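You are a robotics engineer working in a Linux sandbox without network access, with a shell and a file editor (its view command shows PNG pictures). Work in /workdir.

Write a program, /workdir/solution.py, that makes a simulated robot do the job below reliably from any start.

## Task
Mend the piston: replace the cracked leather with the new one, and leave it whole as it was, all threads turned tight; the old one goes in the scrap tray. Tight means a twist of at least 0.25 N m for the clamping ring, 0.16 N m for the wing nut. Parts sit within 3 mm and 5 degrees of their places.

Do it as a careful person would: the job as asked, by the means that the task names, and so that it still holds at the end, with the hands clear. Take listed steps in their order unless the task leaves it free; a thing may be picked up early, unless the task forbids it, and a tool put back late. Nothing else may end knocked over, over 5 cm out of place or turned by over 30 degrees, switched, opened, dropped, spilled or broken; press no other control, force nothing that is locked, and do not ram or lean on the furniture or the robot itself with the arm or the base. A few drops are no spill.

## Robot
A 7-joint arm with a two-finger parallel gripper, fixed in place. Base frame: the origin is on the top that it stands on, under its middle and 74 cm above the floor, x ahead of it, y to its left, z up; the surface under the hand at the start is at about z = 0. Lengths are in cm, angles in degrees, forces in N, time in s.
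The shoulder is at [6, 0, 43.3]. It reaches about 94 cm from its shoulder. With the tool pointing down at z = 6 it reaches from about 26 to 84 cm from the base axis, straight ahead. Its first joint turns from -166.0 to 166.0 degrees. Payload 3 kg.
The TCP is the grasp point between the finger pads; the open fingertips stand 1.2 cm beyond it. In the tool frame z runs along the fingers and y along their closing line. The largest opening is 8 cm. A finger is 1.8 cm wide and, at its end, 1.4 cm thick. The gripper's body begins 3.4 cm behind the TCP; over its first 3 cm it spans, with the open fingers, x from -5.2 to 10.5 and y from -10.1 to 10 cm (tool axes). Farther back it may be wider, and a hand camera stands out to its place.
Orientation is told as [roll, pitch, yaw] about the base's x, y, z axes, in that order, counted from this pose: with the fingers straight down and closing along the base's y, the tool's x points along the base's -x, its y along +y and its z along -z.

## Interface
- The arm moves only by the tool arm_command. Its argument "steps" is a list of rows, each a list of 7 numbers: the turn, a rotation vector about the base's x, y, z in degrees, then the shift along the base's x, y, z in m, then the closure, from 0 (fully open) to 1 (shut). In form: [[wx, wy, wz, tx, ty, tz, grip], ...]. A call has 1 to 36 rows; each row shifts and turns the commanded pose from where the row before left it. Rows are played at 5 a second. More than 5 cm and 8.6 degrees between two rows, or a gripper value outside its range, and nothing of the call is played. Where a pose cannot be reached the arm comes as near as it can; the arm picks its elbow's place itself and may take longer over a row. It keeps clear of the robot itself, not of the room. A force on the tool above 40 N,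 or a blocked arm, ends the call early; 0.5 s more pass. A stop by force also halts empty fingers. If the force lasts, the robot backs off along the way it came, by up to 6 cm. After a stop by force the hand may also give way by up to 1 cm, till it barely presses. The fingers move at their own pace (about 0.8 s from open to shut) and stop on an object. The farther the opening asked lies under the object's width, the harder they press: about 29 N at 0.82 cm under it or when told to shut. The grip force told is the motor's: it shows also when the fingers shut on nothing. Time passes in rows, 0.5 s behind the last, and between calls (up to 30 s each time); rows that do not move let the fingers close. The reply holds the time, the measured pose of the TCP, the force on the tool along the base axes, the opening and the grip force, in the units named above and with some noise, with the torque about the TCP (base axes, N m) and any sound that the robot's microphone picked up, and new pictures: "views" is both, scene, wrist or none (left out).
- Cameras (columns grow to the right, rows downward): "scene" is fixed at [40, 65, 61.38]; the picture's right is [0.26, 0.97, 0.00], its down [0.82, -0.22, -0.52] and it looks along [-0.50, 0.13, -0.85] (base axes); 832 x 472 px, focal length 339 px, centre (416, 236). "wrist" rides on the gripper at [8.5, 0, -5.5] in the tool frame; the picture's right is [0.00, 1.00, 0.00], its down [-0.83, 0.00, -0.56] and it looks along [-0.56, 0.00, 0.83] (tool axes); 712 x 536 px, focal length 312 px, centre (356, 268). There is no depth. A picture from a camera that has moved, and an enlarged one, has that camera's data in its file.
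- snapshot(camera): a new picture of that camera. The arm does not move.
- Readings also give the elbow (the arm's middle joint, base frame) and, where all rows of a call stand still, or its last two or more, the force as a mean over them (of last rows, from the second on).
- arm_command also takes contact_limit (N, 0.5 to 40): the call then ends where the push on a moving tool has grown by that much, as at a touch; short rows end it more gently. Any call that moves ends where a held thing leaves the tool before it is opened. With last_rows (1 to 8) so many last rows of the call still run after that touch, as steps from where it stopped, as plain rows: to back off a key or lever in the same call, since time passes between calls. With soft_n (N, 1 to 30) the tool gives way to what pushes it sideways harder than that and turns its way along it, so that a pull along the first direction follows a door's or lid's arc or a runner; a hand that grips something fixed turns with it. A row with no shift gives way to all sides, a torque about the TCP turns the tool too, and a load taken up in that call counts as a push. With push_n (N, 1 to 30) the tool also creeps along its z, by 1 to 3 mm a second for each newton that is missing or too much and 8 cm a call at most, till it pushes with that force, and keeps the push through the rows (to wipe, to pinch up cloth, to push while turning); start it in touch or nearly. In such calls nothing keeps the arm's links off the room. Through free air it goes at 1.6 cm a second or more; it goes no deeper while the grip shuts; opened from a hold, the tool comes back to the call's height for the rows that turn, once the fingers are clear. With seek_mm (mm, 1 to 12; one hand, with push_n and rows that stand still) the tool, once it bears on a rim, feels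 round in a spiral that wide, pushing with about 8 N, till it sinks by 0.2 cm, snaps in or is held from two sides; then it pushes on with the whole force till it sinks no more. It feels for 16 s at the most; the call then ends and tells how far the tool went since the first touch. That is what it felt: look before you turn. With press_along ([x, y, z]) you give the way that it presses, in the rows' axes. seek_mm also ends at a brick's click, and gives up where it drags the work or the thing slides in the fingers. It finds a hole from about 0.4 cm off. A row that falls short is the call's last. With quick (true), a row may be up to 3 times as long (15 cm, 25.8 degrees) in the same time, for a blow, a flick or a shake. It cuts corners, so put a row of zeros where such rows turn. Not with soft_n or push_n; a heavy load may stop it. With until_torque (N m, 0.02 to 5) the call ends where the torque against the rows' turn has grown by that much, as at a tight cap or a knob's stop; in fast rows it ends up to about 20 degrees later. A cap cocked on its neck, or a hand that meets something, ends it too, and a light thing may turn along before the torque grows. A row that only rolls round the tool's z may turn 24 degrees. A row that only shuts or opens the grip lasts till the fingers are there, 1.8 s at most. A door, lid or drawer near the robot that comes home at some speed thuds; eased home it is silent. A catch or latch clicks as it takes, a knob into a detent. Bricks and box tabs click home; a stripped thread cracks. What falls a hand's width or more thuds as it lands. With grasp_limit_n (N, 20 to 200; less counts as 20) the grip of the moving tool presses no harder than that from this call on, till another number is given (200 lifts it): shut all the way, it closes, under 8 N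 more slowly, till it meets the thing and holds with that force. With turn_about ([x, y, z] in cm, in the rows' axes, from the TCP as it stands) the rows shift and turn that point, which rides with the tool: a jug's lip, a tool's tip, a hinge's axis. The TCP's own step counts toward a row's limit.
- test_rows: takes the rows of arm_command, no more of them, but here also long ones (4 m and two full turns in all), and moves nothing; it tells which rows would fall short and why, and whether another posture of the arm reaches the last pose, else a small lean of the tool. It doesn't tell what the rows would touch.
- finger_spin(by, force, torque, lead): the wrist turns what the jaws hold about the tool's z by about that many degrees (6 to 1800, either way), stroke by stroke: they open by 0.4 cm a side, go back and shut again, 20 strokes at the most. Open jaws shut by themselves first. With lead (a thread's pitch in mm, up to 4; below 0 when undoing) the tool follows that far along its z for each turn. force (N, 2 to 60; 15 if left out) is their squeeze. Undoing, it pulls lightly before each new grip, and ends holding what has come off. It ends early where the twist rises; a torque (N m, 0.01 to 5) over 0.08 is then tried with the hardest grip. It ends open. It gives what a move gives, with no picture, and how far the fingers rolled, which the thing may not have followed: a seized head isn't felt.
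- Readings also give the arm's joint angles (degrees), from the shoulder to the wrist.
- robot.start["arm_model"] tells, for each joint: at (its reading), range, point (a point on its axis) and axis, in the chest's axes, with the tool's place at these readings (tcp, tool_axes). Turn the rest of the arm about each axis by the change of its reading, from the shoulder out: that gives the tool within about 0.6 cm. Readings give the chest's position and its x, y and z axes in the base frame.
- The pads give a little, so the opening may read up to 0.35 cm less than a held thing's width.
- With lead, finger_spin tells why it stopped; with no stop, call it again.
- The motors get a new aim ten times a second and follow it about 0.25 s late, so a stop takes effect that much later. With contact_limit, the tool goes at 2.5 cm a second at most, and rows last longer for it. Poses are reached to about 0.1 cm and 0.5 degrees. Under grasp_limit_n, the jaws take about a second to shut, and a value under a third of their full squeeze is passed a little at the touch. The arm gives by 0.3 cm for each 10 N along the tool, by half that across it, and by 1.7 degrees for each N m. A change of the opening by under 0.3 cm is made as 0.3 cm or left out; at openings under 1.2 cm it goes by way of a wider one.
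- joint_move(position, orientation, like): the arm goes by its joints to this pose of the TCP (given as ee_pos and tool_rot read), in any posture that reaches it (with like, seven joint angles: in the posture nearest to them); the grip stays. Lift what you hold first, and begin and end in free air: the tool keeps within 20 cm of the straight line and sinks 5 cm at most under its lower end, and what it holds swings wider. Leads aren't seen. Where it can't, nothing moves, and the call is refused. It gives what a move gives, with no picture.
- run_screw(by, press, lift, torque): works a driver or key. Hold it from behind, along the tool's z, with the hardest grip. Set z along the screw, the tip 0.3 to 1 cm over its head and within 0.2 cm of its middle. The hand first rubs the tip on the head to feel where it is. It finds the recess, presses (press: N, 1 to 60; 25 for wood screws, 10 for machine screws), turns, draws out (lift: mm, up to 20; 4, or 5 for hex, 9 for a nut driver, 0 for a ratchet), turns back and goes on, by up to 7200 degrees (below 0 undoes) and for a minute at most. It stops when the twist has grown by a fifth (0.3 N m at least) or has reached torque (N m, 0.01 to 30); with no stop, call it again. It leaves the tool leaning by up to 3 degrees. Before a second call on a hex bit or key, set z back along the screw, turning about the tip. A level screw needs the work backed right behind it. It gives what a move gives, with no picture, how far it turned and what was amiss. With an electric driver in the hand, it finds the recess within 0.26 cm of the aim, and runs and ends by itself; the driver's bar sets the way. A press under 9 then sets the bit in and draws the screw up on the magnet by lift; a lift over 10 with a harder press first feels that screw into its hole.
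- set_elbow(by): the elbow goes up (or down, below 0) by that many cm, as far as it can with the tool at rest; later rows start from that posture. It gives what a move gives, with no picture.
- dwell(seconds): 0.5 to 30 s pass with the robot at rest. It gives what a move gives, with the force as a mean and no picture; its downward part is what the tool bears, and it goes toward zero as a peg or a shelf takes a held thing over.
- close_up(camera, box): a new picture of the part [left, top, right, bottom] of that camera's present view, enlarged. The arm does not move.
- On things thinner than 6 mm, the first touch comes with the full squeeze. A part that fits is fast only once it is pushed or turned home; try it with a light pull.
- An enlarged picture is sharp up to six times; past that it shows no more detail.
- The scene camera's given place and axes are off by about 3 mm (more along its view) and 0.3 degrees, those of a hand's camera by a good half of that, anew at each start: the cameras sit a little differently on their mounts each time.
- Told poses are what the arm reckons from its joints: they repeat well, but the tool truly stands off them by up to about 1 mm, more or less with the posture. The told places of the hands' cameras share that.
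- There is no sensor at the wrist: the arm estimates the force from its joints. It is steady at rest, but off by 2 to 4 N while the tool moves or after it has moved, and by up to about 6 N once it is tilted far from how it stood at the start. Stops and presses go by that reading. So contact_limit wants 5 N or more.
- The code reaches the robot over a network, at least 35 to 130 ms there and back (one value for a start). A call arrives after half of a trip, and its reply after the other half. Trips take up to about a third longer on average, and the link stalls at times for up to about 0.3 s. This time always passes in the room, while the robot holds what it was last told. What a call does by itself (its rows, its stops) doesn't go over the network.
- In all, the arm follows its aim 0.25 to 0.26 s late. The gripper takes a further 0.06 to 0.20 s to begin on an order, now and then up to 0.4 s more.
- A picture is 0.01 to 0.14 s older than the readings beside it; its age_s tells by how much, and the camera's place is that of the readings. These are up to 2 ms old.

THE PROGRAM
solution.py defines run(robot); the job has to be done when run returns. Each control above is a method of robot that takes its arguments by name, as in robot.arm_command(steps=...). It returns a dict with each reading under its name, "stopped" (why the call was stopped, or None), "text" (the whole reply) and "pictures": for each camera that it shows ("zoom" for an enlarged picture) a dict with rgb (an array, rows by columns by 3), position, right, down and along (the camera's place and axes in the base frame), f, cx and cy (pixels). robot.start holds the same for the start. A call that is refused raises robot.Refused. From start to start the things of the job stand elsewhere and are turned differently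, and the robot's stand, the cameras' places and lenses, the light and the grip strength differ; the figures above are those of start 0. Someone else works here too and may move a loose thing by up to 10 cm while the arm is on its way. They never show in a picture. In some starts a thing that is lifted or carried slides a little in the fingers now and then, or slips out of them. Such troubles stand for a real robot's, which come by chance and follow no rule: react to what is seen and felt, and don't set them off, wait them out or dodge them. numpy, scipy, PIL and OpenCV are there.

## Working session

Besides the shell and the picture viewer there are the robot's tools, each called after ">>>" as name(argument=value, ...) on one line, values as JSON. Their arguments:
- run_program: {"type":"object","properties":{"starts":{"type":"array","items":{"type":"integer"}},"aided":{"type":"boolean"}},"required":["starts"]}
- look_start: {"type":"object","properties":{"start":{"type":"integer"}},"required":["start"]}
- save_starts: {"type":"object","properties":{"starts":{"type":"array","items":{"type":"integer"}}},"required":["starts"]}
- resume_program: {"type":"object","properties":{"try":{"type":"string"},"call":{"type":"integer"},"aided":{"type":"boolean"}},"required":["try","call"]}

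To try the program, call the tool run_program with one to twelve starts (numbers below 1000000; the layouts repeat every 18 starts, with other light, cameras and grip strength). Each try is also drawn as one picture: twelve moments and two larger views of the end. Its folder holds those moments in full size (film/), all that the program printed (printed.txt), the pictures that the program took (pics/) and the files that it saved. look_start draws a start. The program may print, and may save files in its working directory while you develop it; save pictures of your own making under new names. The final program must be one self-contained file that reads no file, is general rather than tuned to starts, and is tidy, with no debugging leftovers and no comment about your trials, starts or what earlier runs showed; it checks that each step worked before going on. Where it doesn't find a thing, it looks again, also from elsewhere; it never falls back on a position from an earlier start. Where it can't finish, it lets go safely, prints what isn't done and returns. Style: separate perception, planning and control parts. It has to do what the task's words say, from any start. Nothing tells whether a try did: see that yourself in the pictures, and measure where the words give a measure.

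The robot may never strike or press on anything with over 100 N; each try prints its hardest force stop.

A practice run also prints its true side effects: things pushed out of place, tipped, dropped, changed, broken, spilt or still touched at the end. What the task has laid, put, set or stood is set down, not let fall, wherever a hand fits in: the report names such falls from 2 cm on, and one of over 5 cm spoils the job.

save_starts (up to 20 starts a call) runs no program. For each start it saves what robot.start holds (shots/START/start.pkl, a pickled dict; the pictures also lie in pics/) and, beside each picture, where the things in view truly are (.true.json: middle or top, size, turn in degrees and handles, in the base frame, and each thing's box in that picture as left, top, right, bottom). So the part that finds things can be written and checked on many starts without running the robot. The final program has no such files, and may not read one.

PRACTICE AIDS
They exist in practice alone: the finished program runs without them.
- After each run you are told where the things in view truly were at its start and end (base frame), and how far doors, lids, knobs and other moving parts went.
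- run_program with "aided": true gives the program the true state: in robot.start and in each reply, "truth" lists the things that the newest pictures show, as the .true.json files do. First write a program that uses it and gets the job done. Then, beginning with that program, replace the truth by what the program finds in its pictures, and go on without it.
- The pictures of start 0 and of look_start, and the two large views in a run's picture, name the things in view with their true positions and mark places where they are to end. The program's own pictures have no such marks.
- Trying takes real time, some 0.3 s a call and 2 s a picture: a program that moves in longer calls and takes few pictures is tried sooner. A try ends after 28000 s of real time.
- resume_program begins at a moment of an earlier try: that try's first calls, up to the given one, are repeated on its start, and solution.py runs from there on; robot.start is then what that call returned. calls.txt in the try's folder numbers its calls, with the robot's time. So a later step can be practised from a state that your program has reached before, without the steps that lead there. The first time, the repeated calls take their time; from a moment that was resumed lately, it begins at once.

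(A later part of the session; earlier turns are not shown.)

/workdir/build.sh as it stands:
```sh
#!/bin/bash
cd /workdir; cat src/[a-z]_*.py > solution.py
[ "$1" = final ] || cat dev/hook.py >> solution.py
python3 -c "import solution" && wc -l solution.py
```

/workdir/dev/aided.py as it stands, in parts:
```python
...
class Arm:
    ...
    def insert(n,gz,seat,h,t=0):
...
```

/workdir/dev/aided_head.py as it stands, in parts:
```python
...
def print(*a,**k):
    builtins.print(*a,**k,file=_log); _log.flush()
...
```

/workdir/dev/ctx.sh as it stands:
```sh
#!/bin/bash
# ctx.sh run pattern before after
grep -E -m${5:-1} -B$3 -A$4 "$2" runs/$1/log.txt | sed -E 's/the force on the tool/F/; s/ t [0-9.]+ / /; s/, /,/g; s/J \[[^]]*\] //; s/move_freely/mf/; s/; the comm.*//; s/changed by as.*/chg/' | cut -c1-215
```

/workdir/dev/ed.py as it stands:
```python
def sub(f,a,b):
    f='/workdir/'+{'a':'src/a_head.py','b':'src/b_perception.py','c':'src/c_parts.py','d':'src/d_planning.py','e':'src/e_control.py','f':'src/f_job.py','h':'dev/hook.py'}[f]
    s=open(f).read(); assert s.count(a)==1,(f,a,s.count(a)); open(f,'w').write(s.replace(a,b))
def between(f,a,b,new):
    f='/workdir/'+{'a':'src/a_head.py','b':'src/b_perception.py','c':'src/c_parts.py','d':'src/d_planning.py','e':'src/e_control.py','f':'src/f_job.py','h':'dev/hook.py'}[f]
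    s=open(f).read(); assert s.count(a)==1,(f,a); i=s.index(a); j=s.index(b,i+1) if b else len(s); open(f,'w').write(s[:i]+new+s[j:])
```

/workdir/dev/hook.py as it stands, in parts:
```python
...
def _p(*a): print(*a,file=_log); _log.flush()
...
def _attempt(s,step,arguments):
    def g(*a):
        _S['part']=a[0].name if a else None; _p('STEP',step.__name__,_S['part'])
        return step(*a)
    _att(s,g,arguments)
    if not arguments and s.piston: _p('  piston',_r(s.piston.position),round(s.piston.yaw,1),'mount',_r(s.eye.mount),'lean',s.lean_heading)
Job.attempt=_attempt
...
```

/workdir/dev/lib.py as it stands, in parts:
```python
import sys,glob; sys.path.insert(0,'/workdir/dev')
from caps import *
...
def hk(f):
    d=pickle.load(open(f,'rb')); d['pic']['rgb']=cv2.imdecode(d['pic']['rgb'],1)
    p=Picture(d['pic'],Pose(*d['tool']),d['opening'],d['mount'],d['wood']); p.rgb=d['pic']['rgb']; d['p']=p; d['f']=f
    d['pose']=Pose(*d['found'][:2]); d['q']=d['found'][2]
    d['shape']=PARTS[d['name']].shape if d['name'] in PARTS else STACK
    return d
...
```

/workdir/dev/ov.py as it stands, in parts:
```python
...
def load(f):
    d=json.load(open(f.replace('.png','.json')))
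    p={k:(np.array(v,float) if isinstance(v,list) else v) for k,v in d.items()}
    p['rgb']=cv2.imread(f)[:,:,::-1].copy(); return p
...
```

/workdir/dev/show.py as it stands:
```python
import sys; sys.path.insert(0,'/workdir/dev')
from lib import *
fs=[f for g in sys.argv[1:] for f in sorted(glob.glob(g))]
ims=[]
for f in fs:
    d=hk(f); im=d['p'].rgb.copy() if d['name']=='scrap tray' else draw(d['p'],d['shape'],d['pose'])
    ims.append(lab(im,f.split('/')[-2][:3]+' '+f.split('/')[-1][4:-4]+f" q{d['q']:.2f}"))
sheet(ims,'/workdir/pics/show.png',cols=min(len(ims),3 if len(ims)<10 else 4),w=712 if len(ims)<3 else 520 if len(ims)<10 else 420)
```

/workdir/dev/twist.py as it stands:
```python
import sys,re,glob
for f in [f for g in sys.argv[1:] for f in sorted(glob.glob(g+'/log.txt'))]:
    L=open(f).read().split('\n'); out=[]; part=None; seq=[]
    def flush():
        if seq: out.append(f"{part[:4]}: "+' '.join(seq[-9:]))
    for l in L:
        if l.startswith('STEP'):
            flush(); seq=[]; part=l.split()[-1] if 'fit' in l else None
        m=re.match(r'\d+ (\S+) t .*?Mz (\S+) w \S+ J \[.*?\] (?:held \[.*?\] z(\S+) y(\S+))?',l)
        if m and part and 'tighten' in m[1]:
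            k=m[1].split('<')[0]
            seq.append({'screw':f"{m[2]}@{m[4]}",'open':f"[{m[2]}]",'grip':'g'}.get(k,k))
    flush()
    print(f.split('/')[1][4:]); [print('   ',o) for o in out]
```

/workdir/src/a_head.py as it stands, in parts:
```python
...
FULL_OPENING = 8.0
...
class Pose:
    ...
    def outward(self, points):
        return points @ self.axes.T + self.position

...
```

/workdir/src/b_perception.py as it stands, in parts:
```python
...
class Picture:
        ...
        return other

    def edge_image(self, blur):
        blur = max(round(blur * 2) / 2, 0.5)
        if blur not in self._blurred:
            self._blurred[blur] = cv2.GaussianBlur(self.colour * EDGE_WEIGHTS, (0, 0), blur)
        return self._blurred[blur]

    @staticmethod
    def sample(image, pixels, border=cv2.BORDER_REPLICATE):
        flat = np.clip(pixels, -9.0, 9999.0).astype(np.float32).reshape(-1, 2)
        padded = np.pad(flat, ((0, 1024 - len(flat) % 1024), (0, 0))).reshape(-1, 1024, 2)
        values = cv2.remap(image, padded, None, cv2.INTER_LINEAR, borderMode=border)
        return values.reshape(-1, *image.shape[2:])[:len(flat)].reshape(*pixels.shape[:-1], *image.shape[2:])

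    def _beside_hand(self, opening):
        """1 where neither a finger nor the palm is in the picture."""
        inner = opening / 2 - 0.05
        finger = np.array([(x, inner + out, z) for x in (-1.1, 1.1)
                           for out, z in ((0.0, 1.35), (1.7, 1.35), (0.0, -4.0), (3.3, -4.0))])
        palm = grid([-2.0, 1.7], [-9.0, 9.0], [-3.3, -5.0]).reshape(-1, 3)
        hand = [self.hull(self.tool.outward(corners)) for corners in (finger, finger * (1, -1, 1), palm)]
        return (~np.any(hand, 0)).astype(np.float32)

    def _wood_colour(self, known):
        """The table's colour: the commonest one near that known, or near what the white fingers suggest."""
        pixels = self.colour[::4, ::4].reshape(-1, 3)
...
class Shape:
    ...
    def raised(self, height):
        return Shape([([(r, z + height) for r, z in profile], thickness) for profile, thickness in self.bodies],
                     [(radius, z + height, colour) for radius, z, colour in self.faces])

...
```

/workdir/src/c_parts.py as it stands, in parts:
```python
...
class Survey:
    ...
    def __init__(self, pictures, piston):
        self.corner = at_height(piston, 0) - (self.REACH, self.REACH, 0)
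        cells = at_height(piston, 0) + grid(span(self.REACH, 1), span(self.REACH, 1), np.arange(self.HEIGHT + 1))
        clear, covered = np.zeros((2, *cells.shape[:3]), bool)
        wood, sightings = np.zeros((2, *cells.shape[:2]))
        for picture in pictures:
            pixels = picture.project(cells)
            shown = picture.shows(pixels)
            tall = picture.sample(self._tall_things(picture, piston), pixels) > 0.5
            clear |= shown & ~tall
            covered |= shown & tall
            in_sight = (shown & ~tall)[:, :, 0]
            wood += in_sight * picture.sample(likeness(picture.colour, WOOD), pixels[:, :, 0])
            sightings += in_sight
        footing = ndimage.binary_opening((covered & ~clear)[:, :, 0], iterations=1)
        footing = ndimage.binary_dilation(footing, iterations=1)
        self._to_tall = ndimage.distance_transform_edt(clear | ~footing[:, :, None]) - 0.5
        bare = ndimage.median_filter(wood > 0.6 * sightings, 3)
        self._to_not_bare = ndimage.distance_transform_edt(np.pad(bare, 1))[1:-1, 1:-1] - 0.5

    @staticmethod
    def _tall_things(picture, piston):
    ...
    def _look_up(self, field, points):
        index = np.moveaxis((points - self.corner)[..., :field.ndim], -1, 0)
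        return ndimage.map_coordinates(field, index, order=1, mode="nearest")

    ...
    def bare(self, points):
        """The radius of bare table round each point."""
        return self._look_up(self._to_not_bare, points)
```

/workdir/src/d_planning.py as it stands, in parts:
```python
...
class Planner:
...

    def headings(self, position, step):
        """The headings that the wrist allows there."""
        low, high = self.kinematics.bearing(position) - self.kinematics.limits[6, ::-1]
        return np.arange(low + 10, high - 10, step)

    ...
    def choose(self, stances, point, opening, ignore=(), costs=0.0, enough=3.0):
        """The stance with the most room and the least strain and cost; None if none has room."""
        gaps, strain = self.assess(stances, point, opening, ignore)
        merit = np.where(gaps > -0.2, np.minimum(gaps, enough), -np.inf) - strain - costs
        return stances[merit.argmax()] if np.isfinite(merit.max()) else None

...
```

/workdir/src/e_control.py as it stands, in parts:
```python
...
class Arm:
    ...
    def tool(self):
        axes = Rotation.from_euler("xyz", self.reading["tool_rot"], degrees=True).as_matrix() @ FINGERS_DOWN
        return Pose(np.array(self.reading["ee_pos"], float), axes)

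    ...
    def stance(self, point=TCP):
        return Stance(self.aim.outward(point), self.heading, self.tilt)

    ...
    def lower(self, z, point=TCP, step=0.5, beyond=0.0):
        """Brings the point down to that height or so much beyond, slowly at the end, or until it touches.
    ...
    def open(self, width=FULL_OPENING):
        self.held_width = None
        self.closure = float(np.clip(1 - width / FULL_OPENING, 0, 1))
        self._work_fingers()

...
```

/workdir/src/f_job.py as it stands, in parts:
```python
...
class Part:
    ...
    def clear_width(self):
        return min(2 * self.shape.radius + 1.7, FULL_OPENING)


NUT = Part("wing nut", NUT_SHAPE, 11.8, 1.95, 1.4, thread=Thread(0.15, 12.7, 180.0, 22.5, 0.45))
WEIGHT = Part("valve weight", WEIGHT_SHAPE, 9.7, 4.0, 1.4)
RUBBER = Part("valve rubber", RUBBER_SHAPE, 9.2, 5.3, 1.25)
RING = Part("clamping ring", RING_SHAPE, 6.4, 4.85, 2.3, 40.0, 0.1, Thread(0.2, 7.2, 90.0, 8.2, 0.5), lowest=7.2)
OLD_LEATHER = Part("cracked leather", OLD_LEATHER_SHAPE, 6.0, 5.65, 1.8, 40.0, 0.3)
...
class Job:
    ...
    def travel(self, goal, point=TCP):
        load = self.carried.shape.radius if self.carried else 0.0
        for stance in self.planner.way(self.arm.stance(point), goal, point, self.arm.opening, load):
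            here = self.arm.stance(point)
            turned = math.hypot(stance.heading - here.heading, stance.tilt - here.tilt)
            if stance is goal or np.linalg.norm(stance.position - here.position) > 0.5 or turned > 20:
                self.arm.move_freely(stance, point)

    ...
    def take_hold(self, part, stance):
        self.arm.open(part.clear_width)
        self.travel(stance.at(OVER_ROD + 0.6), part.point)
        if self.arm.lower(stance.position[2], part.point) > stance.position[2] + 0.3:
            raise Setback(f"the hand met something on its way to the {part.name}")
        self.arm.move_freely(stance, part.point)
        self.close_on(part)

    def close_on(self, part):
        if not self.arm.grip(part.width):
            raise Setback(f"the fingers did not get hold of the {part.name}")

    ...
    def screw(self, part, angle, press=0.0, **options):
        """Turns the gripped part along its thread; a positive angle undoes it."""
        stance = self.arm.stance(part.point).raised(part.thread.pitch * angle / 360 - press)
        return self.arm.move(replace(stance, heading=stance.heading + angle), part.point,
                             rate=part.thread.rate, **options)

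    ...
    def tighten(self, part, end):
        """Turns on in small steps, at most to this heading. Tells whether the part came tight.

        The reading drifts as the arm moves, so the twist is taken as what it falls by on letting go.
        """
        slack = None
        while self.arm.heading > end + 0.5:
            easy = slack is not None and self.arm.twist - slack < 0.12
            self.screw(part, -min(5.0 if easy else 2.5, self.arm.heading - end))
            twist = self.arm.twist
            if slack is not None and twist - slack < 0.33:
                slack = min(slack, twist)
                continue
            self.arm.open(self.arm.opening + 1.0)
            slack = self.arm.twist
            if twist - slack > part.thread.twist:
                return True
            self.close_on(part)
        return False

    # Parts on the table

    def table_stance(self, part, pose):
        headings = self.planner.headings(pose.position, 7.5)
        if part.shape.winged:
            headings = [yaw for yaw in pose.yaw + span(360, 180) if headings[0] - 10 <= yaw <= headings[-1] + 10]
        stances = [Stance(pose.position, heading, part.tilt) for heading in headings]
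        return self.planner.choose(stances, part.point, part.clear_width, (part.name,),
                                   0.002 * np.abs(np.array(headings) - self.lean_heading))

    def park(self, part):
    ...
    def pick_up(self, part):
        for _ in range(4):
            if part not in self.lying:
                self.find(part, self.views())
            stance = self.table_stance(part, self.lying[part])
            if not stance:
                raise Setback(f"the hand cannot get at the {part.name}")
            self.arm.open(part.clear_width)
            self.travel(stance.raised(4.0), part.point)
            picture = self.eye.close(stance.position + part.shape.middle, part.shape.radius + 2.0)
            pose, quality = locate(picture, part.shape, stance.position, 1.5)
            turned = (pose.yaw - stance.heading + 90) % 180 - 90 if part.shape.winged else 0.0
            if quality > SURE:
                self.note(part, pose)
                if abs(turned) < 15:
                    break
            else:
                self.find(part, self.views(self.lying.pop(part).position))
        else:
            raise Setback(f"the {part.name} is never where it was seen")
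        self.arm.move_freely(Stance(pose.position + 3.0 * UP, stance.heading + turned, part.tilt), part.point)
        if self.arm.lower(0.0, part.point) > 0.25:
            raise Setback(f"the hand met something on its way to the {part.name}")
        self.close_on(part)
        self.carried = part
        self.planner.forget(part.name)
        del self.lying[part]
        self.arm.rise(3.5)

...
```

```bash
cd /workdir && cp -r src data/src_028 && cat > /tmp/p.py <<'E'
import sys; sys.path.insert(0,'/workdir/dev')
from ed import *
sub('c','''        bare = ndimage.median_filter(wood > 0.6 * sightings, 3)
        self._to_not_bare = ndimage.distance_transform_edt(np.pad(bare, 1))[1:-1, 1:-1] - 0.5
''','''        bare = ndimage.median_filter(wood > 0.6 * sightings, 3)
        self._to_not_bare = ndimage.distance_transform_edt(np.pad(bare, 1))[1:-1, 1:-1] - 0.5
        self._table = cells[:, :, 0, :2]
''')
sub('c','''        return self._look_up(self._to_not_bare, points)
''','''        return self._look_up(self._to_not_bare, points)

    def mark_taken(self, points):
        """Counts the table as not bare under these points."""
        distance = np.linalg.norm(self._table[:, :, None] - points[:, :2], axis=-1).min(-1)
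        self._to_not_bare = np.minimum(self._to_not_bare, distance - 1.0)
''')
sub('d','''    def headings(self, position, step):''','''    @staticmethod
    def fingertips(tool, opening):
        """The corners of the two fingertips."""
        corners = [(x, side * (opening / 2 + out), 1.2) for side in (-1, 1) for x in (-0.9, 0.9) for out in (0.0, 1.4)]
        return tool.outward(np.array(corners))

    def clutter(self, stance, point, opening):
        """How nearly the fingertips come down on something other than bare table; 0 where they are well clear."""
        return (2.0 - self.survey.bare(self.fingertips(stance.tool(point), opening))).clip(0).mean()

    def headings(self, position, step):''')
sub('f','''        return self.planner.choose(stances, part.point, part.clear_width, (part.name,),
                                   0.002 * np.abs(np.array(headings) - self.lean_heading))
''','''        costs = np.array([3 * self.planner.clutter(stance, part.point, part.table_width)
                          + 0.002 * abs(stance.heading - self.lean_heading) for stance in stances])
        return self.planner.choose(stances, part.point, part.table_width, (part.name,), costs)
''')
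sub('f','''        return min(2 * self.shape.radius + 1.7, FULL_OPENING)
''','''        """An opening in which it can turn freely."""
        return min(2 * self.shape.radius + 1.7, FULL_OPENING)

    @property
    def table_width(self):
        """The opening with which it is picked off the table."""
        return min(self.width + 2.0, self.clear_width)
''')
sub('f','''            self.arm.open(part.clear_width)
            self.travel(stance.raised(4.0), part.point)
            picture''','''            self.arm.open(part.table_width)
            self.travel(stance.raised(4.0), part.point)
            picture''')
sub('f','''        if self.arm.lower(0.0, part.point) > 0.25:
            raise''','''        if self.arm.lower(0.0, part.point, step=0.25) > 0.25:
            self.planner.survey.mark_taken(self.planner.fingertips(self.arm.tool, self.arm.opening))
            raise''')
sub('f','22.5, 0.45))','22.5, 0.55))')
sub('f','8.2, 0.5), lowest','8.2, 0.6), lowest')
between('f','''        slack = None
        while self.arm.heading''','''    # Parts on the table''','''        slack, felt = None, 0.0
        while self.arm.heading > end + 0.5:
            easy = slack is not None and self.arm.twist - slack < 0.12 and felt < 0.25
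            self.screw(part, -min(5.0 if easy else 2.5, self.arm.heading - end))
            twist = self.arm.twist
            if slack is not None and twist - slack < 0.7 * part.thread.twist:
                slack = min(slack, twist)
                continue
            self.arm.open(self.arm.opening + 1.0)
            slack = self.arm.twist
            felt = twist - slack
            if felt > part.thread.twist:
                return True
            self.close_on(part)
        return False

''')
E
python3 /tmp/p.py && ./build.sh && cat > dev/t8.py <<'E'
from lib import *
import json
run=sys.argv[1]; place=np.array(eval(sys.argv[2]),float)
d=hk(glob.glob(run+'/cap_003_locate_piston.pkl')[0]); piston=d['pose'].position
pics=[]
for f in sorted(glob.glob(run+'/pics/*_wrist.json'))[1:5]:
    j=json.load(open(f)); print(f,list(j)); break
E
cd dev && python3 t8.py ../runs/028_start44 '[39.4,-2.2,0]'; cat ../runs/028_start44/pics/004_wrist.json; sed -n 1,30p caps.py
```

```text
1495 solution.py
../runs/028_start44/pics/004_wrist.json ['position', 'right', 'down', 'along', 'f', 'cx', 'cy', 'age_s']
{"position": [48.08, 7.75, 46.1], "right": [-0.1808, 0.9835, 0.0015], "down": [0.9535, 0.1749, 0.2455], "along": [0.2411, 0.0458, -0.9694], "f": 311.6, "cx": 356.0, "cy": 268.0, "age_s": 0.09}import pickle,glob,cv2,numpy as np
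def caps(pattern):
    out=[]
    for f in sorted(glob.glob(pattern)):
        d=pickle.load(open(f,'rb')); d['pic']['rgb']=cv2.imdecode(d['pic']['rgb'],1); d['file']=f; out.append(d)
    return out
def montage(f,ims,cols,sc):
    ims=[cv2.resize(i,None,fx=sc,fy=sc,interpolation=cv2.INTER_AREA) for i in ims]
    h=max(i.shape[0] for i in ims); w=max(i.shape[1] for i in ims); rows=(len(ims)+cols-1)//cols
    M=np.zeros((rows*h,cols*w,3),np.uint8)
    for k,i in enumerate(ims): M[k//cols*h:k//cols*h+i.shape[0],k%cols*w:k%cols*w+i.shape[1]]=i if i.ndim==3 else i[...,None]
    cv2.imwrite(f,M[:,:,::-1])
```

```bash
cd /workdir && rm dev/t8.py && python3 - <<'E'
import sys; sys.path.insert(0,'/workdir/dev')
from ed import *
sub('h','''    if not arguments and s.piston: _p(''','''    if step.__name__=='look_over': _pk.dump(dict(bare=s.planner.survey._to_not_bare,corner=s.planner.survey.corner),open('survey.pkl','wb'))
    if not arguments and s.piston: _p(''')
E
./build.sh
```

```text
1496 solution.py
```

>>> run_program(starts=[44,52,53,54,55,56,57,58,59,60,61,62], aided=true)

```text
start 44: the program ran to its end; ended at 943 s after 545 calls; force stops 0; side effects: none; picture: runs/029_start44/film.png
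truly, at the start (base frame, cm): new leather middle [62.9, 10.3, 0.9], turned 63.0 degrees; valve rubber middle [52.0, 8.0, 9.4], turned 0.0 degrees; valve weight middle [52.0, 8.0, 10.4], turned 0.0 degrees; clamping ring middle [52.0, 8.0, 7.8], turned 0.0 degrees; wing nut middle [52.0, 8.0, 13.0], turned 0.0 degrees; cracked leather middle [52.0, 8.0, 6.9], turned 0.0 degrees; pist scrap top [84.8, 13.7, 0.4], turned -48.0 degrees
truly, at the end (base frame, cm): new leather middle [52.1, 8.0, 6.9], turned 80.0 degrees; valve rubber middle [52.0, 8.0, 9.4], turned -1.0 degrees; valve weight middle [51.9, 8.0, 10.4], turned 0.0 degrees; clamping ring middle [52.0, 8.0, 7.8], turned 85.0 degrees; wing nut middle [52.0, 8.0, 13.0], turned 0.0 degrees; cracked leather middle [84.9, 13.7, 1.3], turned 156.0 degrees; pist scrap top [84.9, 13.7, 0.4], turned -48.0 degrees; parts rest middle [25.0, 5.0, 1.1], turned 0.0 degrees; leaflet middle [19.0, 28.7, 13.3], turned -6.0 degrees; scrap tray middle [84.9, 13.7, 1.3], turned -48.0 degrees
setback 130 the part slipped from the fingers
The piston has its new leather, and the cracked one is in the scrap tray.

start 52: the program ran to its end; ended at 1001 s after 536 calls; force stops 0; side effects: none; picture: runs/029_start52/film.png
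truly, at the start (base frame, cm): new leather middle [74.4, 14.8, 0.9], turned -42.0 degrees; valve rubber middle [52.0, 18.0, 9.4], turned 0.0 degrees; valve weight middle [52.0, 18.0, 10.4], turned 0.0 degrees; clamping ring middle [52.0, 18.0, 7.8], turned 0.0 degrees; wing nut middle [52.0, 18.0, 13.0], turned 0.0 degrees; cracked leather middle [52.0, 18.0, 6.9], turned 0.0 degrees; pist scrap top [88.2, 8.0, 0.4], turned 21.0 degrees; leaflet middle [30.5, 45.9, 13.3], turned -11.0 degrees
truly, at the end (base frame, cm): new leather middle [52.0, 18.0, 6.9], turned -163.0 degrees; valve rubber middle [52.0, 18.0, 9.4], turned 0.0 degrees; valve weight middle [52.1, 18.0, 10.4], turned 0.0 degrees; clamping ring middle [52.0, 18.0, 7.8], turned -56.0 degrees; wing nut middle [52.0, 18.0, 13.0], turned 0.0 degrees; cracked leather middle [87.4, 7.5, 1.3], turned 153.0 degrees; pist scrap top [88.2, 8.0, 0.4], turned 21.0 degrees; parts rest middle [25.0, 15.0, 1.1], turned 0.0 degrees; leaflet middle [30.5, 45.9, 13.3], turned -11.0 degrees
The piston has its new leather, and the cracked one is in the scrap tray.

start 53: the program ran to its end; ended at 979 s after 558 calls; force stops 0; side effects: none; picture: runs/029_start53/film.png
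truly, at the start (base frame, cm): new leather middle [55.4, 14.0, 0.9], turned 34.0 degrees; valve rubber middle [47.0, 18.0, 9.4], turned 0.0 degrees; valve weight middle [47.0, 18.0, 10.4], turned 0.0 degrees; clamping ring middle [47.0, 18.0, 7.8], turned 0.0 degrees; wing nut middle [47.0, 18.0, 13.0], turned 0.0 degrees; cracked leather middle [47.0, 18.0, 6.9], turned 0.0 degrees; pist scrap top [69.4, 25.5, 0.4], turned 17.0 degrees; leaflet middle [20.7, 42.9, 13.3], turned 20.0 degrees; parts rest middle [20.0, 15.0, 1.1], turned 0.0 degrees
truly, at the end (base frame, cm): new leather middle [47.1, 18.0, 6.9], turned 97.0 degrees; valve rubber middle [47.0, 18.0, 9.4], turned 0.0 degrees; valve weight middle [47.0, 18.0, 10.4], turned -1.0 degrees; clamping ring middle [47.0, 18.0, 7.8], turned 105.0 degrees; wing nut middle [47.0, 18.0, 13.0], turned -1.0 degrees; cracked leather middle [69.7, 25.4, 1.3], turned 87.0 degrees; pist scrap top [69.4, 25.5, 0.4], turned 17.0 degrees; scrap tray middle [69.4, 25.5, 1.3], turned 17.0 degrees; parts rest middle [20.0, 15.0, 1.1], turned 0.0 degrees; leaflet middle [20.7, 42.9, 13.3], turned 20.0 degrees
setback 287 the hand met something on its way to the clamping ring
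The piston has its new leather, and the cracked one is in the scrap tray.

start 54: the program ran to its end; ended at 953 s after 542 calls; force stops 0; side effects: none; picture: runs/029_start54/film.png
truly, at the start (base frame, cm): new leather middle [28.3, 59.8, 0.9], turned -61.0 degrees; valve rubber middle [20.5, 46.0, 9.4], turned 45.0 degrees; valve weight middle [20.5, 46.0, 10.4], turned 45.0 degrees; wing nut middle [20.5, 46.0, 13.0], turned 45.0 degrees; cracked leather middle [20.5, 46.0, 6.9], turned 45.0 degrees; pist scrap top [41.9, 75.2, 0.4], turned 83.0 degrees
truly, at the end (base frame, cm): new leather middle [20.5, 46.0, 6.9], turned -119.0 degrees; valve rubber middle [20.5, 45.9, 9.4], turned 45.0 degrees; valve weight middle [20.5, 46.0, 10.4], turned 52.0 degrees; clamping ring middle [20.5, 46.0, 7.8], turned 43.0 degrees; wing nut middle [20.5, 46.0, 13.0], turned -135.0 degrees; cracked leather middle [42.0, 74.1, 1.3], turned -149.0 degrees; pist scrap top [41.9, 75.2, 0.4], turned 83.0 degrees; leaflet middle [-11.2, 55.1, 13.3], turned 36.0 degrees; parts rest middle [3.5, 24.7, 1.1], turned 45.0 degrees
The piston has its new leather, and the cracked one is in the scrap tray.

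start 55: the program ran to its end; ended at 951 s after 536 calls; force stops 0; side effects: none; picture: runs/029_start55/film.png
truly, at the start (base frame, cm): new leather middle [70.6, 5.1, 0.9], turned -84.0 degrees; valve rubber middle [57.0, 13.0, 9.4], turned 0.0 degrees; valve weight middle [57.0, 13.0, 10.4], turned 0.0 degrees; clamping ring middle [57.0, 13.0, 7.8], turned 0.0 degrees; wing nut middle [57.0, 13.0, 13.0], turned 0.0 degrees; cracked leather middle [57.0, 13.0, 6.9], turned 0.0 degrees; pist scrap top [82.3, 13.6, 0.4], turned 104.0 degrees; leaflet middle [23.5, 42.8, 13.3], turned 0.0 degrees; parts rest middle [30.0, 10.0, 1.1], turned 0.0 degrees
truly, at the end (base frame, cm): new leather middle [57.1, 13.0, 6.9], turned 48.0 degrees; valve rubber middle [57.0, 13.0, 9.4], turned -1.0 degrees; valve weight middle [57.0, 13.0, 10.4], turned -1.0 degrees; clamping ring middle [57.0, 13.0, 7.8], turned -5.0 degrees; wing nut middle [57.0, 13.0, 13.0], turned 0.0 degrees; cracked leather middle [82.2, 13.5, 1.3], turned 106.0 degrees; pist scrap top [82.4, 13.6, 0.4], turned 104.0 degrees; scrap tray middle [82.4, 13.6, 1.3], turned 104.0 degrees; parts rest middle [30.0, 10.0, 1.1], turned 0.0 degrees
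The piston has its new leather, and the cracked one is in the scrap tray.

start 56: the program ran to its end; ended at 1009 s after 556 calls; force stops 0; side effects: none; picture: runs/029_start56/film.png
truly, at the start (base frame, cm): new leather middle [59.8, 31.0, 0.9], turned 36.0 degrees; valve rubber middle [42.0, 23.0, 9.4], turned 0.0 degrees; valve weight middle [42.0, 23.0, 10.4], turned 0.0 degrees; clamping ring middle [42.0, 23.0, 7.8], turned 0.0 degrees; wing nut middle [42.0, 23.0, 13.0], turned 0.0 degrees; cracked leather middle [42.0, 23.0, 6.9], turned 0.0 degrees; pist scrap top [69.3, 10.7, 0.4], turned 98.0 degrees; leaflet middle [18.9, 48.3, 13.3], turned 10.0 degrees; parts rest middle [15.0, 20.0, 1.1], turned 0.0 degrees
truly, at the end (base frame, cm): new leather middle [42.0, 23.0, 6.9], turned 42.0 degrees; valve rubber middle [42.0, 23.1, 9.4], turned 1.0 degrees; valve weight middle [42.1, 23.0, 10.4], turned 0.0 degrees; clamping ring middle [42.0, 23.0, 7.8], turned 10.0 degrees; wing nut middle [42.0, 23.0, 13.0], turned 0.0 degrees; cracked leather middle [69.1, 10.5, 1.3], turned 32.0 degrees; pist scrap top [69.3, 10.7, 0.4], turned 98.0 degrees; parts rest middle [15.0, 20.0, 1.1], turned 0.0 degrees; leaflet middle [18.9, 48.3, 13.3], turned 10.0 degrees; scrap tray middle [69.3, 10.7, 1.3], turned 98.0 degrees
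setback 135 the part slipped from the fingers
The piston has its new leather, and the cracked one is in the scrap tray.

start 57: the program ran to its end; ended at 959 s after 530 calls; force stops 0; side effects: none; picture: runs/029_start57/film.png
truly, at the start (base frame, cm): new leather middle [55.6, 25.4, 0.9], turned -133.0 degrees; valve rubber middle [47.0, 23.0, 9.4], turned 0.0 degrees; valve weight middle [47.0, 23.0, 10.4], turned 0.0 degrees; clamping ring middle [47.0, 23.0, 7.8], turned 0.0 degrees; wing nut middle [47.0, 23.0, 13.0], turned 0.0 degrees; cracked leather middle [47.0, 23.0, 6.9], turned 0.0 degrees; pist scrap top [85.3, 24.5, 0.4], turned -14.0 degrees
truly, at the end (base frame, cm): new leather middle [47.1, 23.0, 6.9], turned -123.0 degrees; valve rubber middle [47.0, 22.9, 9.4], turned 0.0 degrees; valve weight middle [47.0, 23.0, 10.4], turned 0.0 degrees; clamping ring middle [47.0, 23.0, 7.8], turned 0.0 degrees; wing nut middle [47.0, 23.0, 13.0], turned -1.0 degrees; cracked leather middle [84.4, 24.8, 1.3], turned -174.0 degrees; pist scrap top [85.3, 24.5, 0.4], turned -14.0 degrees; leaflet middle [27.6, 48.3, 13.3], turned -4.0 degrees; parts rest middle [20.0, 20.0, 1.1], turned 0.0 degrees
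The piston has its new leather, and the cracked one is in the scrap tray.

start 58: the program ran to its end; ended at 958 s after 548 calls; force stops 0; side effects: none; picture: runs/029_start58/film.png
truly, at the start (base frame, cm): new leather middle [60.6, 22.4, 0.9], turned 67.0 degrees; valve rubber middle [52.0, 8.0, 9.4], turned 0.0 degrees; valve weight middle [52.0, 8.0, 10.4], turned 0.0 degrees; clamping ring middle [52.0, 8.0, 7.8], turned 0.0 degrees; wing nut middle [52.0, 8.0, 13.0], turned 0.0 degrees; cracked leather middle [52.0, 8.0, 6.9], turned 0.0 degrees; pist scrap top [78.5, 9.1, 0.4], turned 95.0 degrees; parts rest middle [25.0, 5.0, 1.1], turned 0.0 degrees
truly, at the end (base frame, cm): new leather middle [52.0, 8.0, 6.9], turned 80.0 degrees; valve rubber middle [52.0, 8.0, 9.4], turned -1.0 degrees; valve weight middle [52.0, 8.0, 10.4], turned 0.0 degrees; clamping ring middle [52.0, 8.0, 7.8], turned 80.0 degrees; wing nut middle [52.0, 8.0, 13.0], turned 0.0 degrees; cracked leather middle [78.5, 9.1, 1.3], turned 109.0 degrees; pist scrap top [78.6, 9.1, 0.4], turned 95.0 degrees; scrap tray middle [78.6, 9.1, 1.3], turned 95.0 degrees; parts rest middle [25.0, 5.0, 1.1], turned 0.0 degrees
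The piston has its new leather, and the cracked one is in the scrap tray.

start 59: the program ran to its end; ended at 740 s after 406 calls; force stops 0; side effects: none; picture: runs/029_start59/film.png
truly, at the start (base frame, cm): new leather middle [66.3, 19.7, 0.9], turned -71.0 degrees; valve rubber middle [52.0, 23.0, 9.4], turned 0.0 degrees; valve weight middle [52.0, 23.0, 10.4], turned 0.0 degrees; clamping ring middle [52.0, 23.0, 7.8], turned 0.0 degrees; wing nut middle [52.0, 23.0, 13.0], turned 0.0 degrees; cracked leather middle [52.0, 23.0, 6.9], turned 0.0 degrees; pist scrap top [86.0, 20.5, 0.4], turned 1.0 degrees; parts rest middle [25.0, 20.0, 1.1], turned 0.0 degrees; leaflet middle [37.6, 45.7, 13.3], turned -8.0 degrees
truly, at the end (base frame, cm): new leather middle [52.1, 22.9, 6.9], turned -46.0 degrees; valve rubber middle [51.2, 15.6, 0.3], turned -2.0 degrees; valve weight middle [44.5, 7.9, 0.8], turned 0.0 degrees; clamping ring middle [52.0, 23.0, 7.8], turned 81.0 degrees; wing nut middle [56.5, 6.3, 1.2], turned -180.0 degrees; cracked leather middle [84.9, 20.3, 1.3], turned 143.0 degrees; pist scrap top [86.0, 20.6, 0.4], turned 1.0 degrees; leaflet middle [37.6, 45.7, 13.3], turned -8.0 degrees; parts rest middle [25.0, 20.0, 1.1], turned 0.0 degrees; scrap tray middle [86.0, 20.6, 1.3], turned 1.0 degrees
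setback 132 the part slipped from the fingers
setback 400 the hand cannot get at the valve rubber
setback 401 the hand cannot get at the valve rubber
setback 402 the hand cannot get at the valve rubber
setback 403 the hand cannot get at the valve rubber
setback 404 the hand cannot get at the valve rubber
setback 405 the hand cannot get at the valve rubber
Stopped because the hand cannot get at the valve rubber. Not done: fit the valve rubber; fit the valve weight; fit the wing nut; clear the hand.

start 60: the program ran to its end; ended at 963 s after 544 calls; force stops 0; side effects: none; picture: runs/029_start60/film.png
truly, at the start (base frame, cm): new leather middle [57.4, 8.9, 0.9], turned 98.0 degrees; valve rubber middle [37.0, 23.0, 9.4], turned 0.0 degrees; valve weight middle [37.0, 23.0, 10.4], turned 0.0 degrees; clamping ring middle [37.0, 23.0, 7.8], turned 0.0 degrees; wing nut middle [37.0, 23.0, 13.0], turned 0.0 degrees; cracked leather middle [37.0, 23.0, 6.9], turned 0.0 degrees; pist scrap top [60.8, 24.2, 0.4], turned -33.0 degrees
truly, at the end (base frame, cm): new leather middle [37.0, 23.0, 6.9], turned -165.0 degrees; valve rubber middle [37.0, 23.0, 9.4], turned -1.0 degrees; valve weight middle [37.0, 23.0, 10.4], turned 0.0 degrees; clamping ring middle [37.0, 23.0, 7.8], turned 70.0 degrees; wing nut middle [37.0, 23.0, 13.0], turned 0.0 degrees; cracked leather middle [60.7, 23.9, 1.3], turned 3.0 degrees; pist scrap top [60.8, 24.2, 0.4], turned -33.0 degrees; scrap tray middle [60.8, 24.2, 1.3], turned -33.0 degrees; parts rest middle [10.0, 20.0, 1.1], turned 0.0 degrees
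The piston has its new leather, and the cracked one is in the scrap tray.

start 61: the program ran to its end; ended at 974 s after 544 calls; force stops 0; side effects: none; picture: runs/029_start61/film.png
truly, at the start (base frame, cm): new leather middle [61.9, 1.2, 0.9], turned -107.0 degrees; valve rubber middle [52.0, 13.0, 9.4], turned 0.0 degrees; valve weight middle [52.0, 13.0, 10.4], turned 0.0 degrees; clamping ring middle [52.0, 13.0, 7.8], turned 0.0 degrees; wing nut middle [52.0, 13.0, 13.0], turned 0.0 degrees; cracked leather middle [52.0, 13.0, 6.9], turned 0.0 degrees; pist scrap top [81.5, 22.2, 0.4], turned -18.0 degrees; leaflet middle [32.9, 34.0, 13.3], turned -5.0 degrees
truly, at the end (base frame, cm): new leather middle [52.0, 13.0, 6.9], turned -40.0 degrees; valve rubber middle [52.0, 13.0, 9.4], turned 0.0 degrees; valve weight middle [52.0, 13.0, 10.4], turned 0.0 degrees; clamping ring middle [52.0, 13.0, 7.8], turned 75.0 degrees; wing nut middle [52.0, 13.0, 13.0], turned 0.0 degrees; cracked leather middle [81.4, 22.1, 1.3], turned -90.0 degrees; pist scrap top [81.5, 22.2, 0.4], turned -18.0 degrees; leaflet middle [32.9, 34.0, 13.3], turned -5.0 degrees; parts rest middle [25.0, 10.0, 1.1], turned 0.0 degrees; scrap tray middle [81.5, 22.2, 1.3], turned -18.0 degrees
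The piston has its new leather, and the cracked one is in the scrap tray.

start 62: the program ran to its end; ended at 971 s after 534 calls; force stops 0; side effects: none; picture: runs/029_start62/film.png
truly, at the start (base frame, cm): new leather middle [62.9, 10.3, 0.9], turned 63.0 degrees; valve rubber middle [52.0, 8.0, 9.4], turned 0.0 degrees; valve weight middle [52.0, 8.0, 10.4], turned 0.0 degrees; clamping ring middle [52.0, 8.0, 7.8], turned 0.0 degrees; wing nut middle [52.0, 8.0, 13.0], turned 0.0 degrees; cracked leather middle [52.0, 8.0, 6.9], turned 0.0 degrees; pist scrap top [84.8, 13.7, 0.4], turned -48.0 degrees
truly, at the end (base frame, cm): new leather middle [52.0, 8.0, 6.9], turned 69.0 degrees; valve rubber middle [52.0, 8.0, 9.4], turned -7.0 degrees; valve weight middle [52.0, 8.0, 10.4], turned -1.0 degrees; clamping ring middle [52.0, 8.0, 7.8], turned 0.0 degrees; wing nut middle [52.0, 8.0, 13.0], turned -1.0 degrees; cracked leather middle [84.9, 13.7, 1.3], turned 161.0 degrees; pist scrap top [84.8, 13.7, 0.4], turned -48.0 degrees; parts rest middle [25.0, 5.0, 1.1], turned 0.0 degrees; leaflet middle [19.0, 28.7, 13.3], turned -6.0 degrees; scrap tray middle [84.8, 13.7, 1.3], turned -48.0 degrees
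The piston has its new leather, and the cracked one is in the scrap tray.
```

```bash
cd /workdir && dev/ctx.sh 029_start59 SETBACK 8 22; python3 dev/show.py 'runs/029_start59/cap_1[34]*'; dev/ctx.sh 029_start53 SETBACK 10 14;  python3 dev/twist.py 'runs/029*' | cut -c1-150
```

```text
125 mf<travel<take_hold [52.05,22.89,16.08] [-0.1,0.1,0.0] F [0.5,-0.8,0.8] Mz 0.09 w 7.38   
126 lower<take_hold<lift_off [51.99,22.86,10.87] [-0.1,0.0,0.0] F [-1.0,0.4,1.1] Mz 0.02 w 7.38   
127 lower<take_hold<lift_off [52.01,22.85,10.44] [-0.1,0.0,0.1] F [-0.6,0.1,1.4] Mz 0.05 w 7.38   
128 mf<take_hold<lift_off [52.01,22.84,10.46] [-0.1,0.0,0.1] F [-0.5,0.2,1.5] Mz 0.04 w 7.38   
129 grip<close_on<take_hold [52.01,22.87,10.44] [-0.1,0.0,0.1] F [-0.7,0.2,1.4] Mz 0.05 w 5.24 held [0.01,0.03,0.94] z9.5 y0.0 t0  
130 rise<rise_clear<lift_off [51.98,22.88,15.8] [-0.1,0.0,0.1] F [-1.7,1.3,-0.9] Mz 0.1 w 5.24 held [-0.02,0.02,1.0] z14.8 y0.0 t0  
131 mf<travel<park [51.97,22.91,19.23] [-0.1,0.0,0.1] F [-0.9,0.1,0.0] Mz -0.02 w 5.24 held [0.07,-0.01,1.03] z18.2 y0.0 t0  
132 mf<travel<park [51.1,15.59,19.15] [0.0,-0.2,0.8] F [-0.4,1.0,0.5] Mz -0.04 w 0.0 held [-0.03,0.01,18.85] z0.3 y-2.0 t180  in row 4: the held thing left the tool
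  !!SETBACK the part slipped from the fingers [51.2,15.6,0.3] yaw -2.0 tilt 180
133 open<free_hand<_attempt [51.11,15.6,19.15] [0.0,-0.2,0.8] F [-0.3,0.8,0.6] Mz -0.04 w 0.99   
STEP take_off valve rubber
134 mf<travel<height_on_rod [52.04,22.93,19.11] [-0.2,-0.2,2.5] F [-1.2,2.6,0.7] Mz 0.13 w 0.99   
135 mf<travel<height_on_rod [52.08,22.95,17.46] [-0.1,-0.2,2.6] F [-0.4,1.7,0.3] Mz 0.11 w 0.99   
  SEE locate_on_rod valve rubber q 0.09 at [52.02,22.9,8.81] yaw 0 lean 0.0 err [0.82,7.3,8.76] true tilt 180 yaw -2.0 pic 136 0.0s
137 mf<travel<height_on_rod [51.95,22.88,22.05] [0.4,0.4,2.6] F [-1.2,2.6,1.4] Mz 0.05 w 0.99   
138 mf<travel<height_on_rod [52.06,22.89,22.03] [-0.2,0.2,103.3] F [-2.2,0.5,-0.3] Mz -0.05 w 0.99   
139 mf<travel<height_on_rod [52.0,22.89,17.53] [0.2,0.2,102.6] F [-0.6,2.0,-1.2] Mz -0.06 w 0.99   
  SEE locate_on_rod valve rubber q 0.00 at [52.02,22.9,9.29] yaw 0 lean 0.0 err [0.82,7.3,9.24] true tilt 180 yaw -2.0 pic 140 0.0s
141 mf<travel<view [52.03,22.95,38.07] [0.0,-0.4,102.6] F [-0.5,2.2,1.3] Mz -0.03 w 0.99   
142 mf<travel<view [53.86,23.85,38.03] [-0.1,20.2,26.5] F [-0.6,1.4,-2.2] Mz 0.13 w 0.99   
143 mf<travel<view [53.78,23.77,38.01] [-0.1,20.2,26.5] F [-0.7,1.4,-1.9] Mz 0.08 w 0.99   
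  SEE locate valve rubber q 0.83 at [51.21,15.63,0.0] yaw 0 lean 0.0 err [0.01,0.03,-0.05] true tilt 180 yaw -2.0 pic 144 0.4s
STEP take_off clamping ring
145 mf<travel<height_on_rod [52.06,22.89,37.93] [0.2,0.0,26.2] F [0.0,1.0,0.2] Mz 0.09 w 0.99   
146 mf<travel<height_on_rod [52.02,22.92,17.46] [-0.1,-0.1,26.7] F [-1.4,1.4,1.0] Mz 0.1 w 0.99   
  SEE locate_on_rod clamping ring q 0.76 at [52.02,22.9,6.35] yaw 0 lean 0.0 err [0.02,-0.1,-0.05] true tilt 0 yaw 0.0 pic 147 0.0s
148 open<take_hold<lift_off [52.01,22.91,17.45] [-0.1,-0.1,26.7] F [-1.5,1.5,0.7] Mz 0.1 w 6.6   
149 mf<travel<take_hold [52.08,22.88,17.98] [-0.1,39.9,-42.4] F [1.0,0.9,0.5] Mz 0.08 w 6.6   
150 mf<travel<take_hold [52.13,22.81,17.09] [-0.1,39.8,-42.3] F [1.0,1.2,1.8] Mz 0.12 w 6.6   
151 lower<take_hold<lift_off [52.17,22.81,9.87] [-0.1,39.9,-42.3] F [0.1,0.4,0.2] Mz 0.07 w 6.6   
152 lower<take_hold<lift_off [52.13,22.83,9.41] [-0.1,39.8,-42.3] F [0.6,0.4,1.7] Mz 0.05 w 6.6   
STEP fit clamping ring
281 open<pick_up<fit [46.98,17.99,17.5] [0.0,0.0,29.7] F [0.1,0.7,0.0] Mz -0.1 w 6.6   
282 mf<travel<pick_up [45.63,-7.32,17.98] [0.1,40.3,-44.5] F [0.4,-1.3,-1.3] Mz -0.07 w 6.6   
  !!MOVED clamping ring [45.6 -7.4  1.4] -> [50.3 -4.7  1.4] tilt 0
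283 mf<travel<pick_up [45.68,-7.36,6.36] [0.1,40.3,-44.3] F [-0.4,-0.8,0.2] Mz -0.11 w 6.6   
  !!MOVED clamping ring [50.3 -4.7  1.4] -> [51.  -4.2  1.4] tilt 0
  SEE locate clamping ring q 0.84 at [47.98,-5.93,0.0] yaw 0 lean 0.0 err [-3.02,-1.73,0.0] true tilt 0 yaw -41.0 pic 284 0.0s
285 mf<pick_up<fit [48.04,-6.01,5.25] [-0.1,39.8,-44.3] F [0.8,-1.6,0.2] Mz -0.06 w 6.6   
286 lower<pick_up<fit [48.03,-5.99,4.29] [0.2,39.7,-44.2] F [0.9,-1.0,1.1] Mz 0.06 w 6.6   in row 7: F chg
287 lower<pick_up<fit [48.04,-5.99,4.29] [0.2,39.7,-44.2] F [0.6,-1.3,0.1] Mz 0.01 w 6.6   in row 4: F chg
  !!SETBACK the hand met something on its way to the clamping ring [51.5,-3.9,1.4] yaw -42.0 tilt 0
288 open<free_hand<_attempt [48.04,-5.99,4.29] [0.2,39.7,-44.2] F [0.5,-1.4,-0.5] Mz -0.01 w 7.61   
289 rise<rise_clear<free_hand [48.07,-6.05,7.02] [0.2,39.7,-44.3] F [0.1,-0.5,-0.8] Mz -0.09 w 7.61   
STEP fit clamping ring
290 open<pick_up<fit [48.06,-6.06,7.01] [0.1,39.7,-44.8] F [0.1,-0.6,-0.4] Mz -0.18 w 6.6   
291 mf<travel<pick_up [47.89,-6.11,6.93] [0.1,39.7,-109.7] F [1.6,-0.1,-1.1] Mz -0.01 w 6.6   
292 mf<travel<pick_up [48.03,-6.02,6.33] [0.2,40.2,-109.4] F [1.1,-1.5,-0.4] Mz -0.02 w 6.6   
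  SEE locate clamping ring q 0.38 at [49.9,-3.76,0.0] yaw 0 lean 0.0 err [-1.6,0.14,0.0] true tilt 0 yaw -42.0 pic 293 0.0s
294 mf<travel<view [47.97,-5.99,26.02] [-0.4,39.8,-110.0] F [2.0,0.3,-1.6] Mz 0.01 w 6.6   
295 mf<travel<view [48.03,-5.89,26.0] [0.4,20.2,-7.7] F [0.2,-1.2,0.2] Mz -0.11 w 6.6   
296 mf<travel<view [48.0,-5.92,25.99] [-0.4,20.0,-8.1] F [0.6,-1.9,0.5] Mz -0.13 w 6.6   
  SEE locate clamping ring q 0.79 at [51.5,-3.94,0.0] yaw 0 lean 0.0 err [-0.0,-0.04,0.0] true tilt 0 yaw -42.0 pic 297 0.5s
298 open<pick_up<fit [48.0,-5.91,25.99] [-0.4,20.0,-8.1] F [0.7,-1.9,0.7] Mz -0.13 w 6.6   
299 mf<travel<pick_up [51.47,-4.1,26.09] [-0.3,40.0,-84.3] F [0.7,-0.2,-2.0] Mz -0.06 w 6.6   
300 mf<travel<pick_up [51.57,-4.0,6.3] [0.2,39.8,-83.6] F [1.0,-0.8,0.2] Mz -0.01 w 6.6   
start44
    ring: g 0.37@88.0 0.11@88.0 -0.11@88.0 0.39@87.0 [-0.2] g 0.5@85.0 [-0.12]
    nut: g 0.37@0.0 0.04@0.0 0.22@0.0 0.12@0.0 0.09@0.0 0.3@0.0 0.62@0.0 [0.06]
start52
    ring: 0.34@-50.0 0.46@-53.0 [0.04] g 0.71@-54.0 [0.16] g 0.78@-56.0 [0.13]
    nut: 0.18@0.0 0.13@0.0 0.04@0.0 0.3@-1.0 0.48@-1.0 [0.08] g 0.93@-1.0 [0.1]
start53
    ring: 0.43@110.0 0.65@108.0 [0.16] g 0.7@107.0 [0.12] g 0.81@106.0 [0.18]
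    nut: 0.04@-1.0 -0.08@-1.0 -0.04@-1.0 0.18@-1.0 0.38@-1.0 [0.06] g 0.73@-1.0 [0.02]
start54
    ring: 0.14@51.0 [0.09] g 0.36@47.0 0.55@45.0 [0.07] g 0.71@43.0 [0.07]
    nut: 0.09@-135.0 0.01@-135.0 0.01@-135.0 0.14@-135.0 0.4@-135.0 [0.09] g 0.9@-135.0 [0.04]
start55
    ring: -0.05@3.0 [-0.14] g 0.24@-1.0 0.4@-4.0 [-0.13] g 0.5@-5.0 [-0.12]
    nut: -0.01@0.0 -0.08@0.0 -0.06@0.0 0.29@0.0 0.49@0.0 [0.05] g 1.06@0.0 [0.08]
start56
    ring: [0.18] g 0.43@16.0 0.56@13.0 0.68@11.0 [0.36] g 0.84@10.0 [0.17]
    nut: 0.04@0.0 -0.16@0.0 -0.07@0.0 0.14@-1.0 0.38@-1.0 [0.04] g 0.85@-1.0 [0.08]
start57
    ring: 0.52@6.0 0.61@3.0 [0.19] g 0.69@2.0 [0.19] g 0.96@0.0 [0.31]
    nut: 0.16@-1.0 0.16@-1.0 -0.07@-1.0 0.03@-1.0 0.54@-1.0 [0.02] g 0.91@-1.0 [0.06]
start58
    ring: g 0.31@82.0 [-0.14] g 0.48@81.0 [0.01] g 0.84@80.0 [-0.09]
    nut: 0.15@0.0 0.16@0.0 0.12@0.0 0.04@0.0 0.02@0.0 0.18@0.0 0.32@0.0 0.71@-1.0 [-0.07]
start59
    ring: g 0.68@84.0 [0.28] g 0.79@83.0 [0.26] g 0.99@82.0 [0.24]
start60
    ring: 0.49@77.0 [0.27] g 0.53@73.0 0.84@71.0 [0.24] g 0.93@70.0 [0.32]
    nut: 0.14@0.0 0.11@0.0 0.05@0.0 -0.01@0.0 0.04@0.0 0.04@0.0 0.22@0.0 0.83@0.0 [0.1]
start61
    ring: [-0.37] g -0.1@82.0 0.04@79.0 0.25@77.0 [-0.27] g 0.41@75.0 [-0.27]
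    nut: 0.05@0.0 0.01@0.0 0.06@0.0 0.15@0.0 0.33@0.0 [-0.03] g 0.78@0.0 [0.15]
start62
    ring: g 0.2@8.0 0.33@6.0 0.39@3.0 0.71@1.0 [0.12] g 0.97@0.0 [0.17]
    nut: 0.23@-1.0 0.31@-1.0 0.02@-1.0 0.23@-1.0 0.05@-1.0 0.18@-1.0 0.29@-1.0 0.81@-1.0 [0.09]
```

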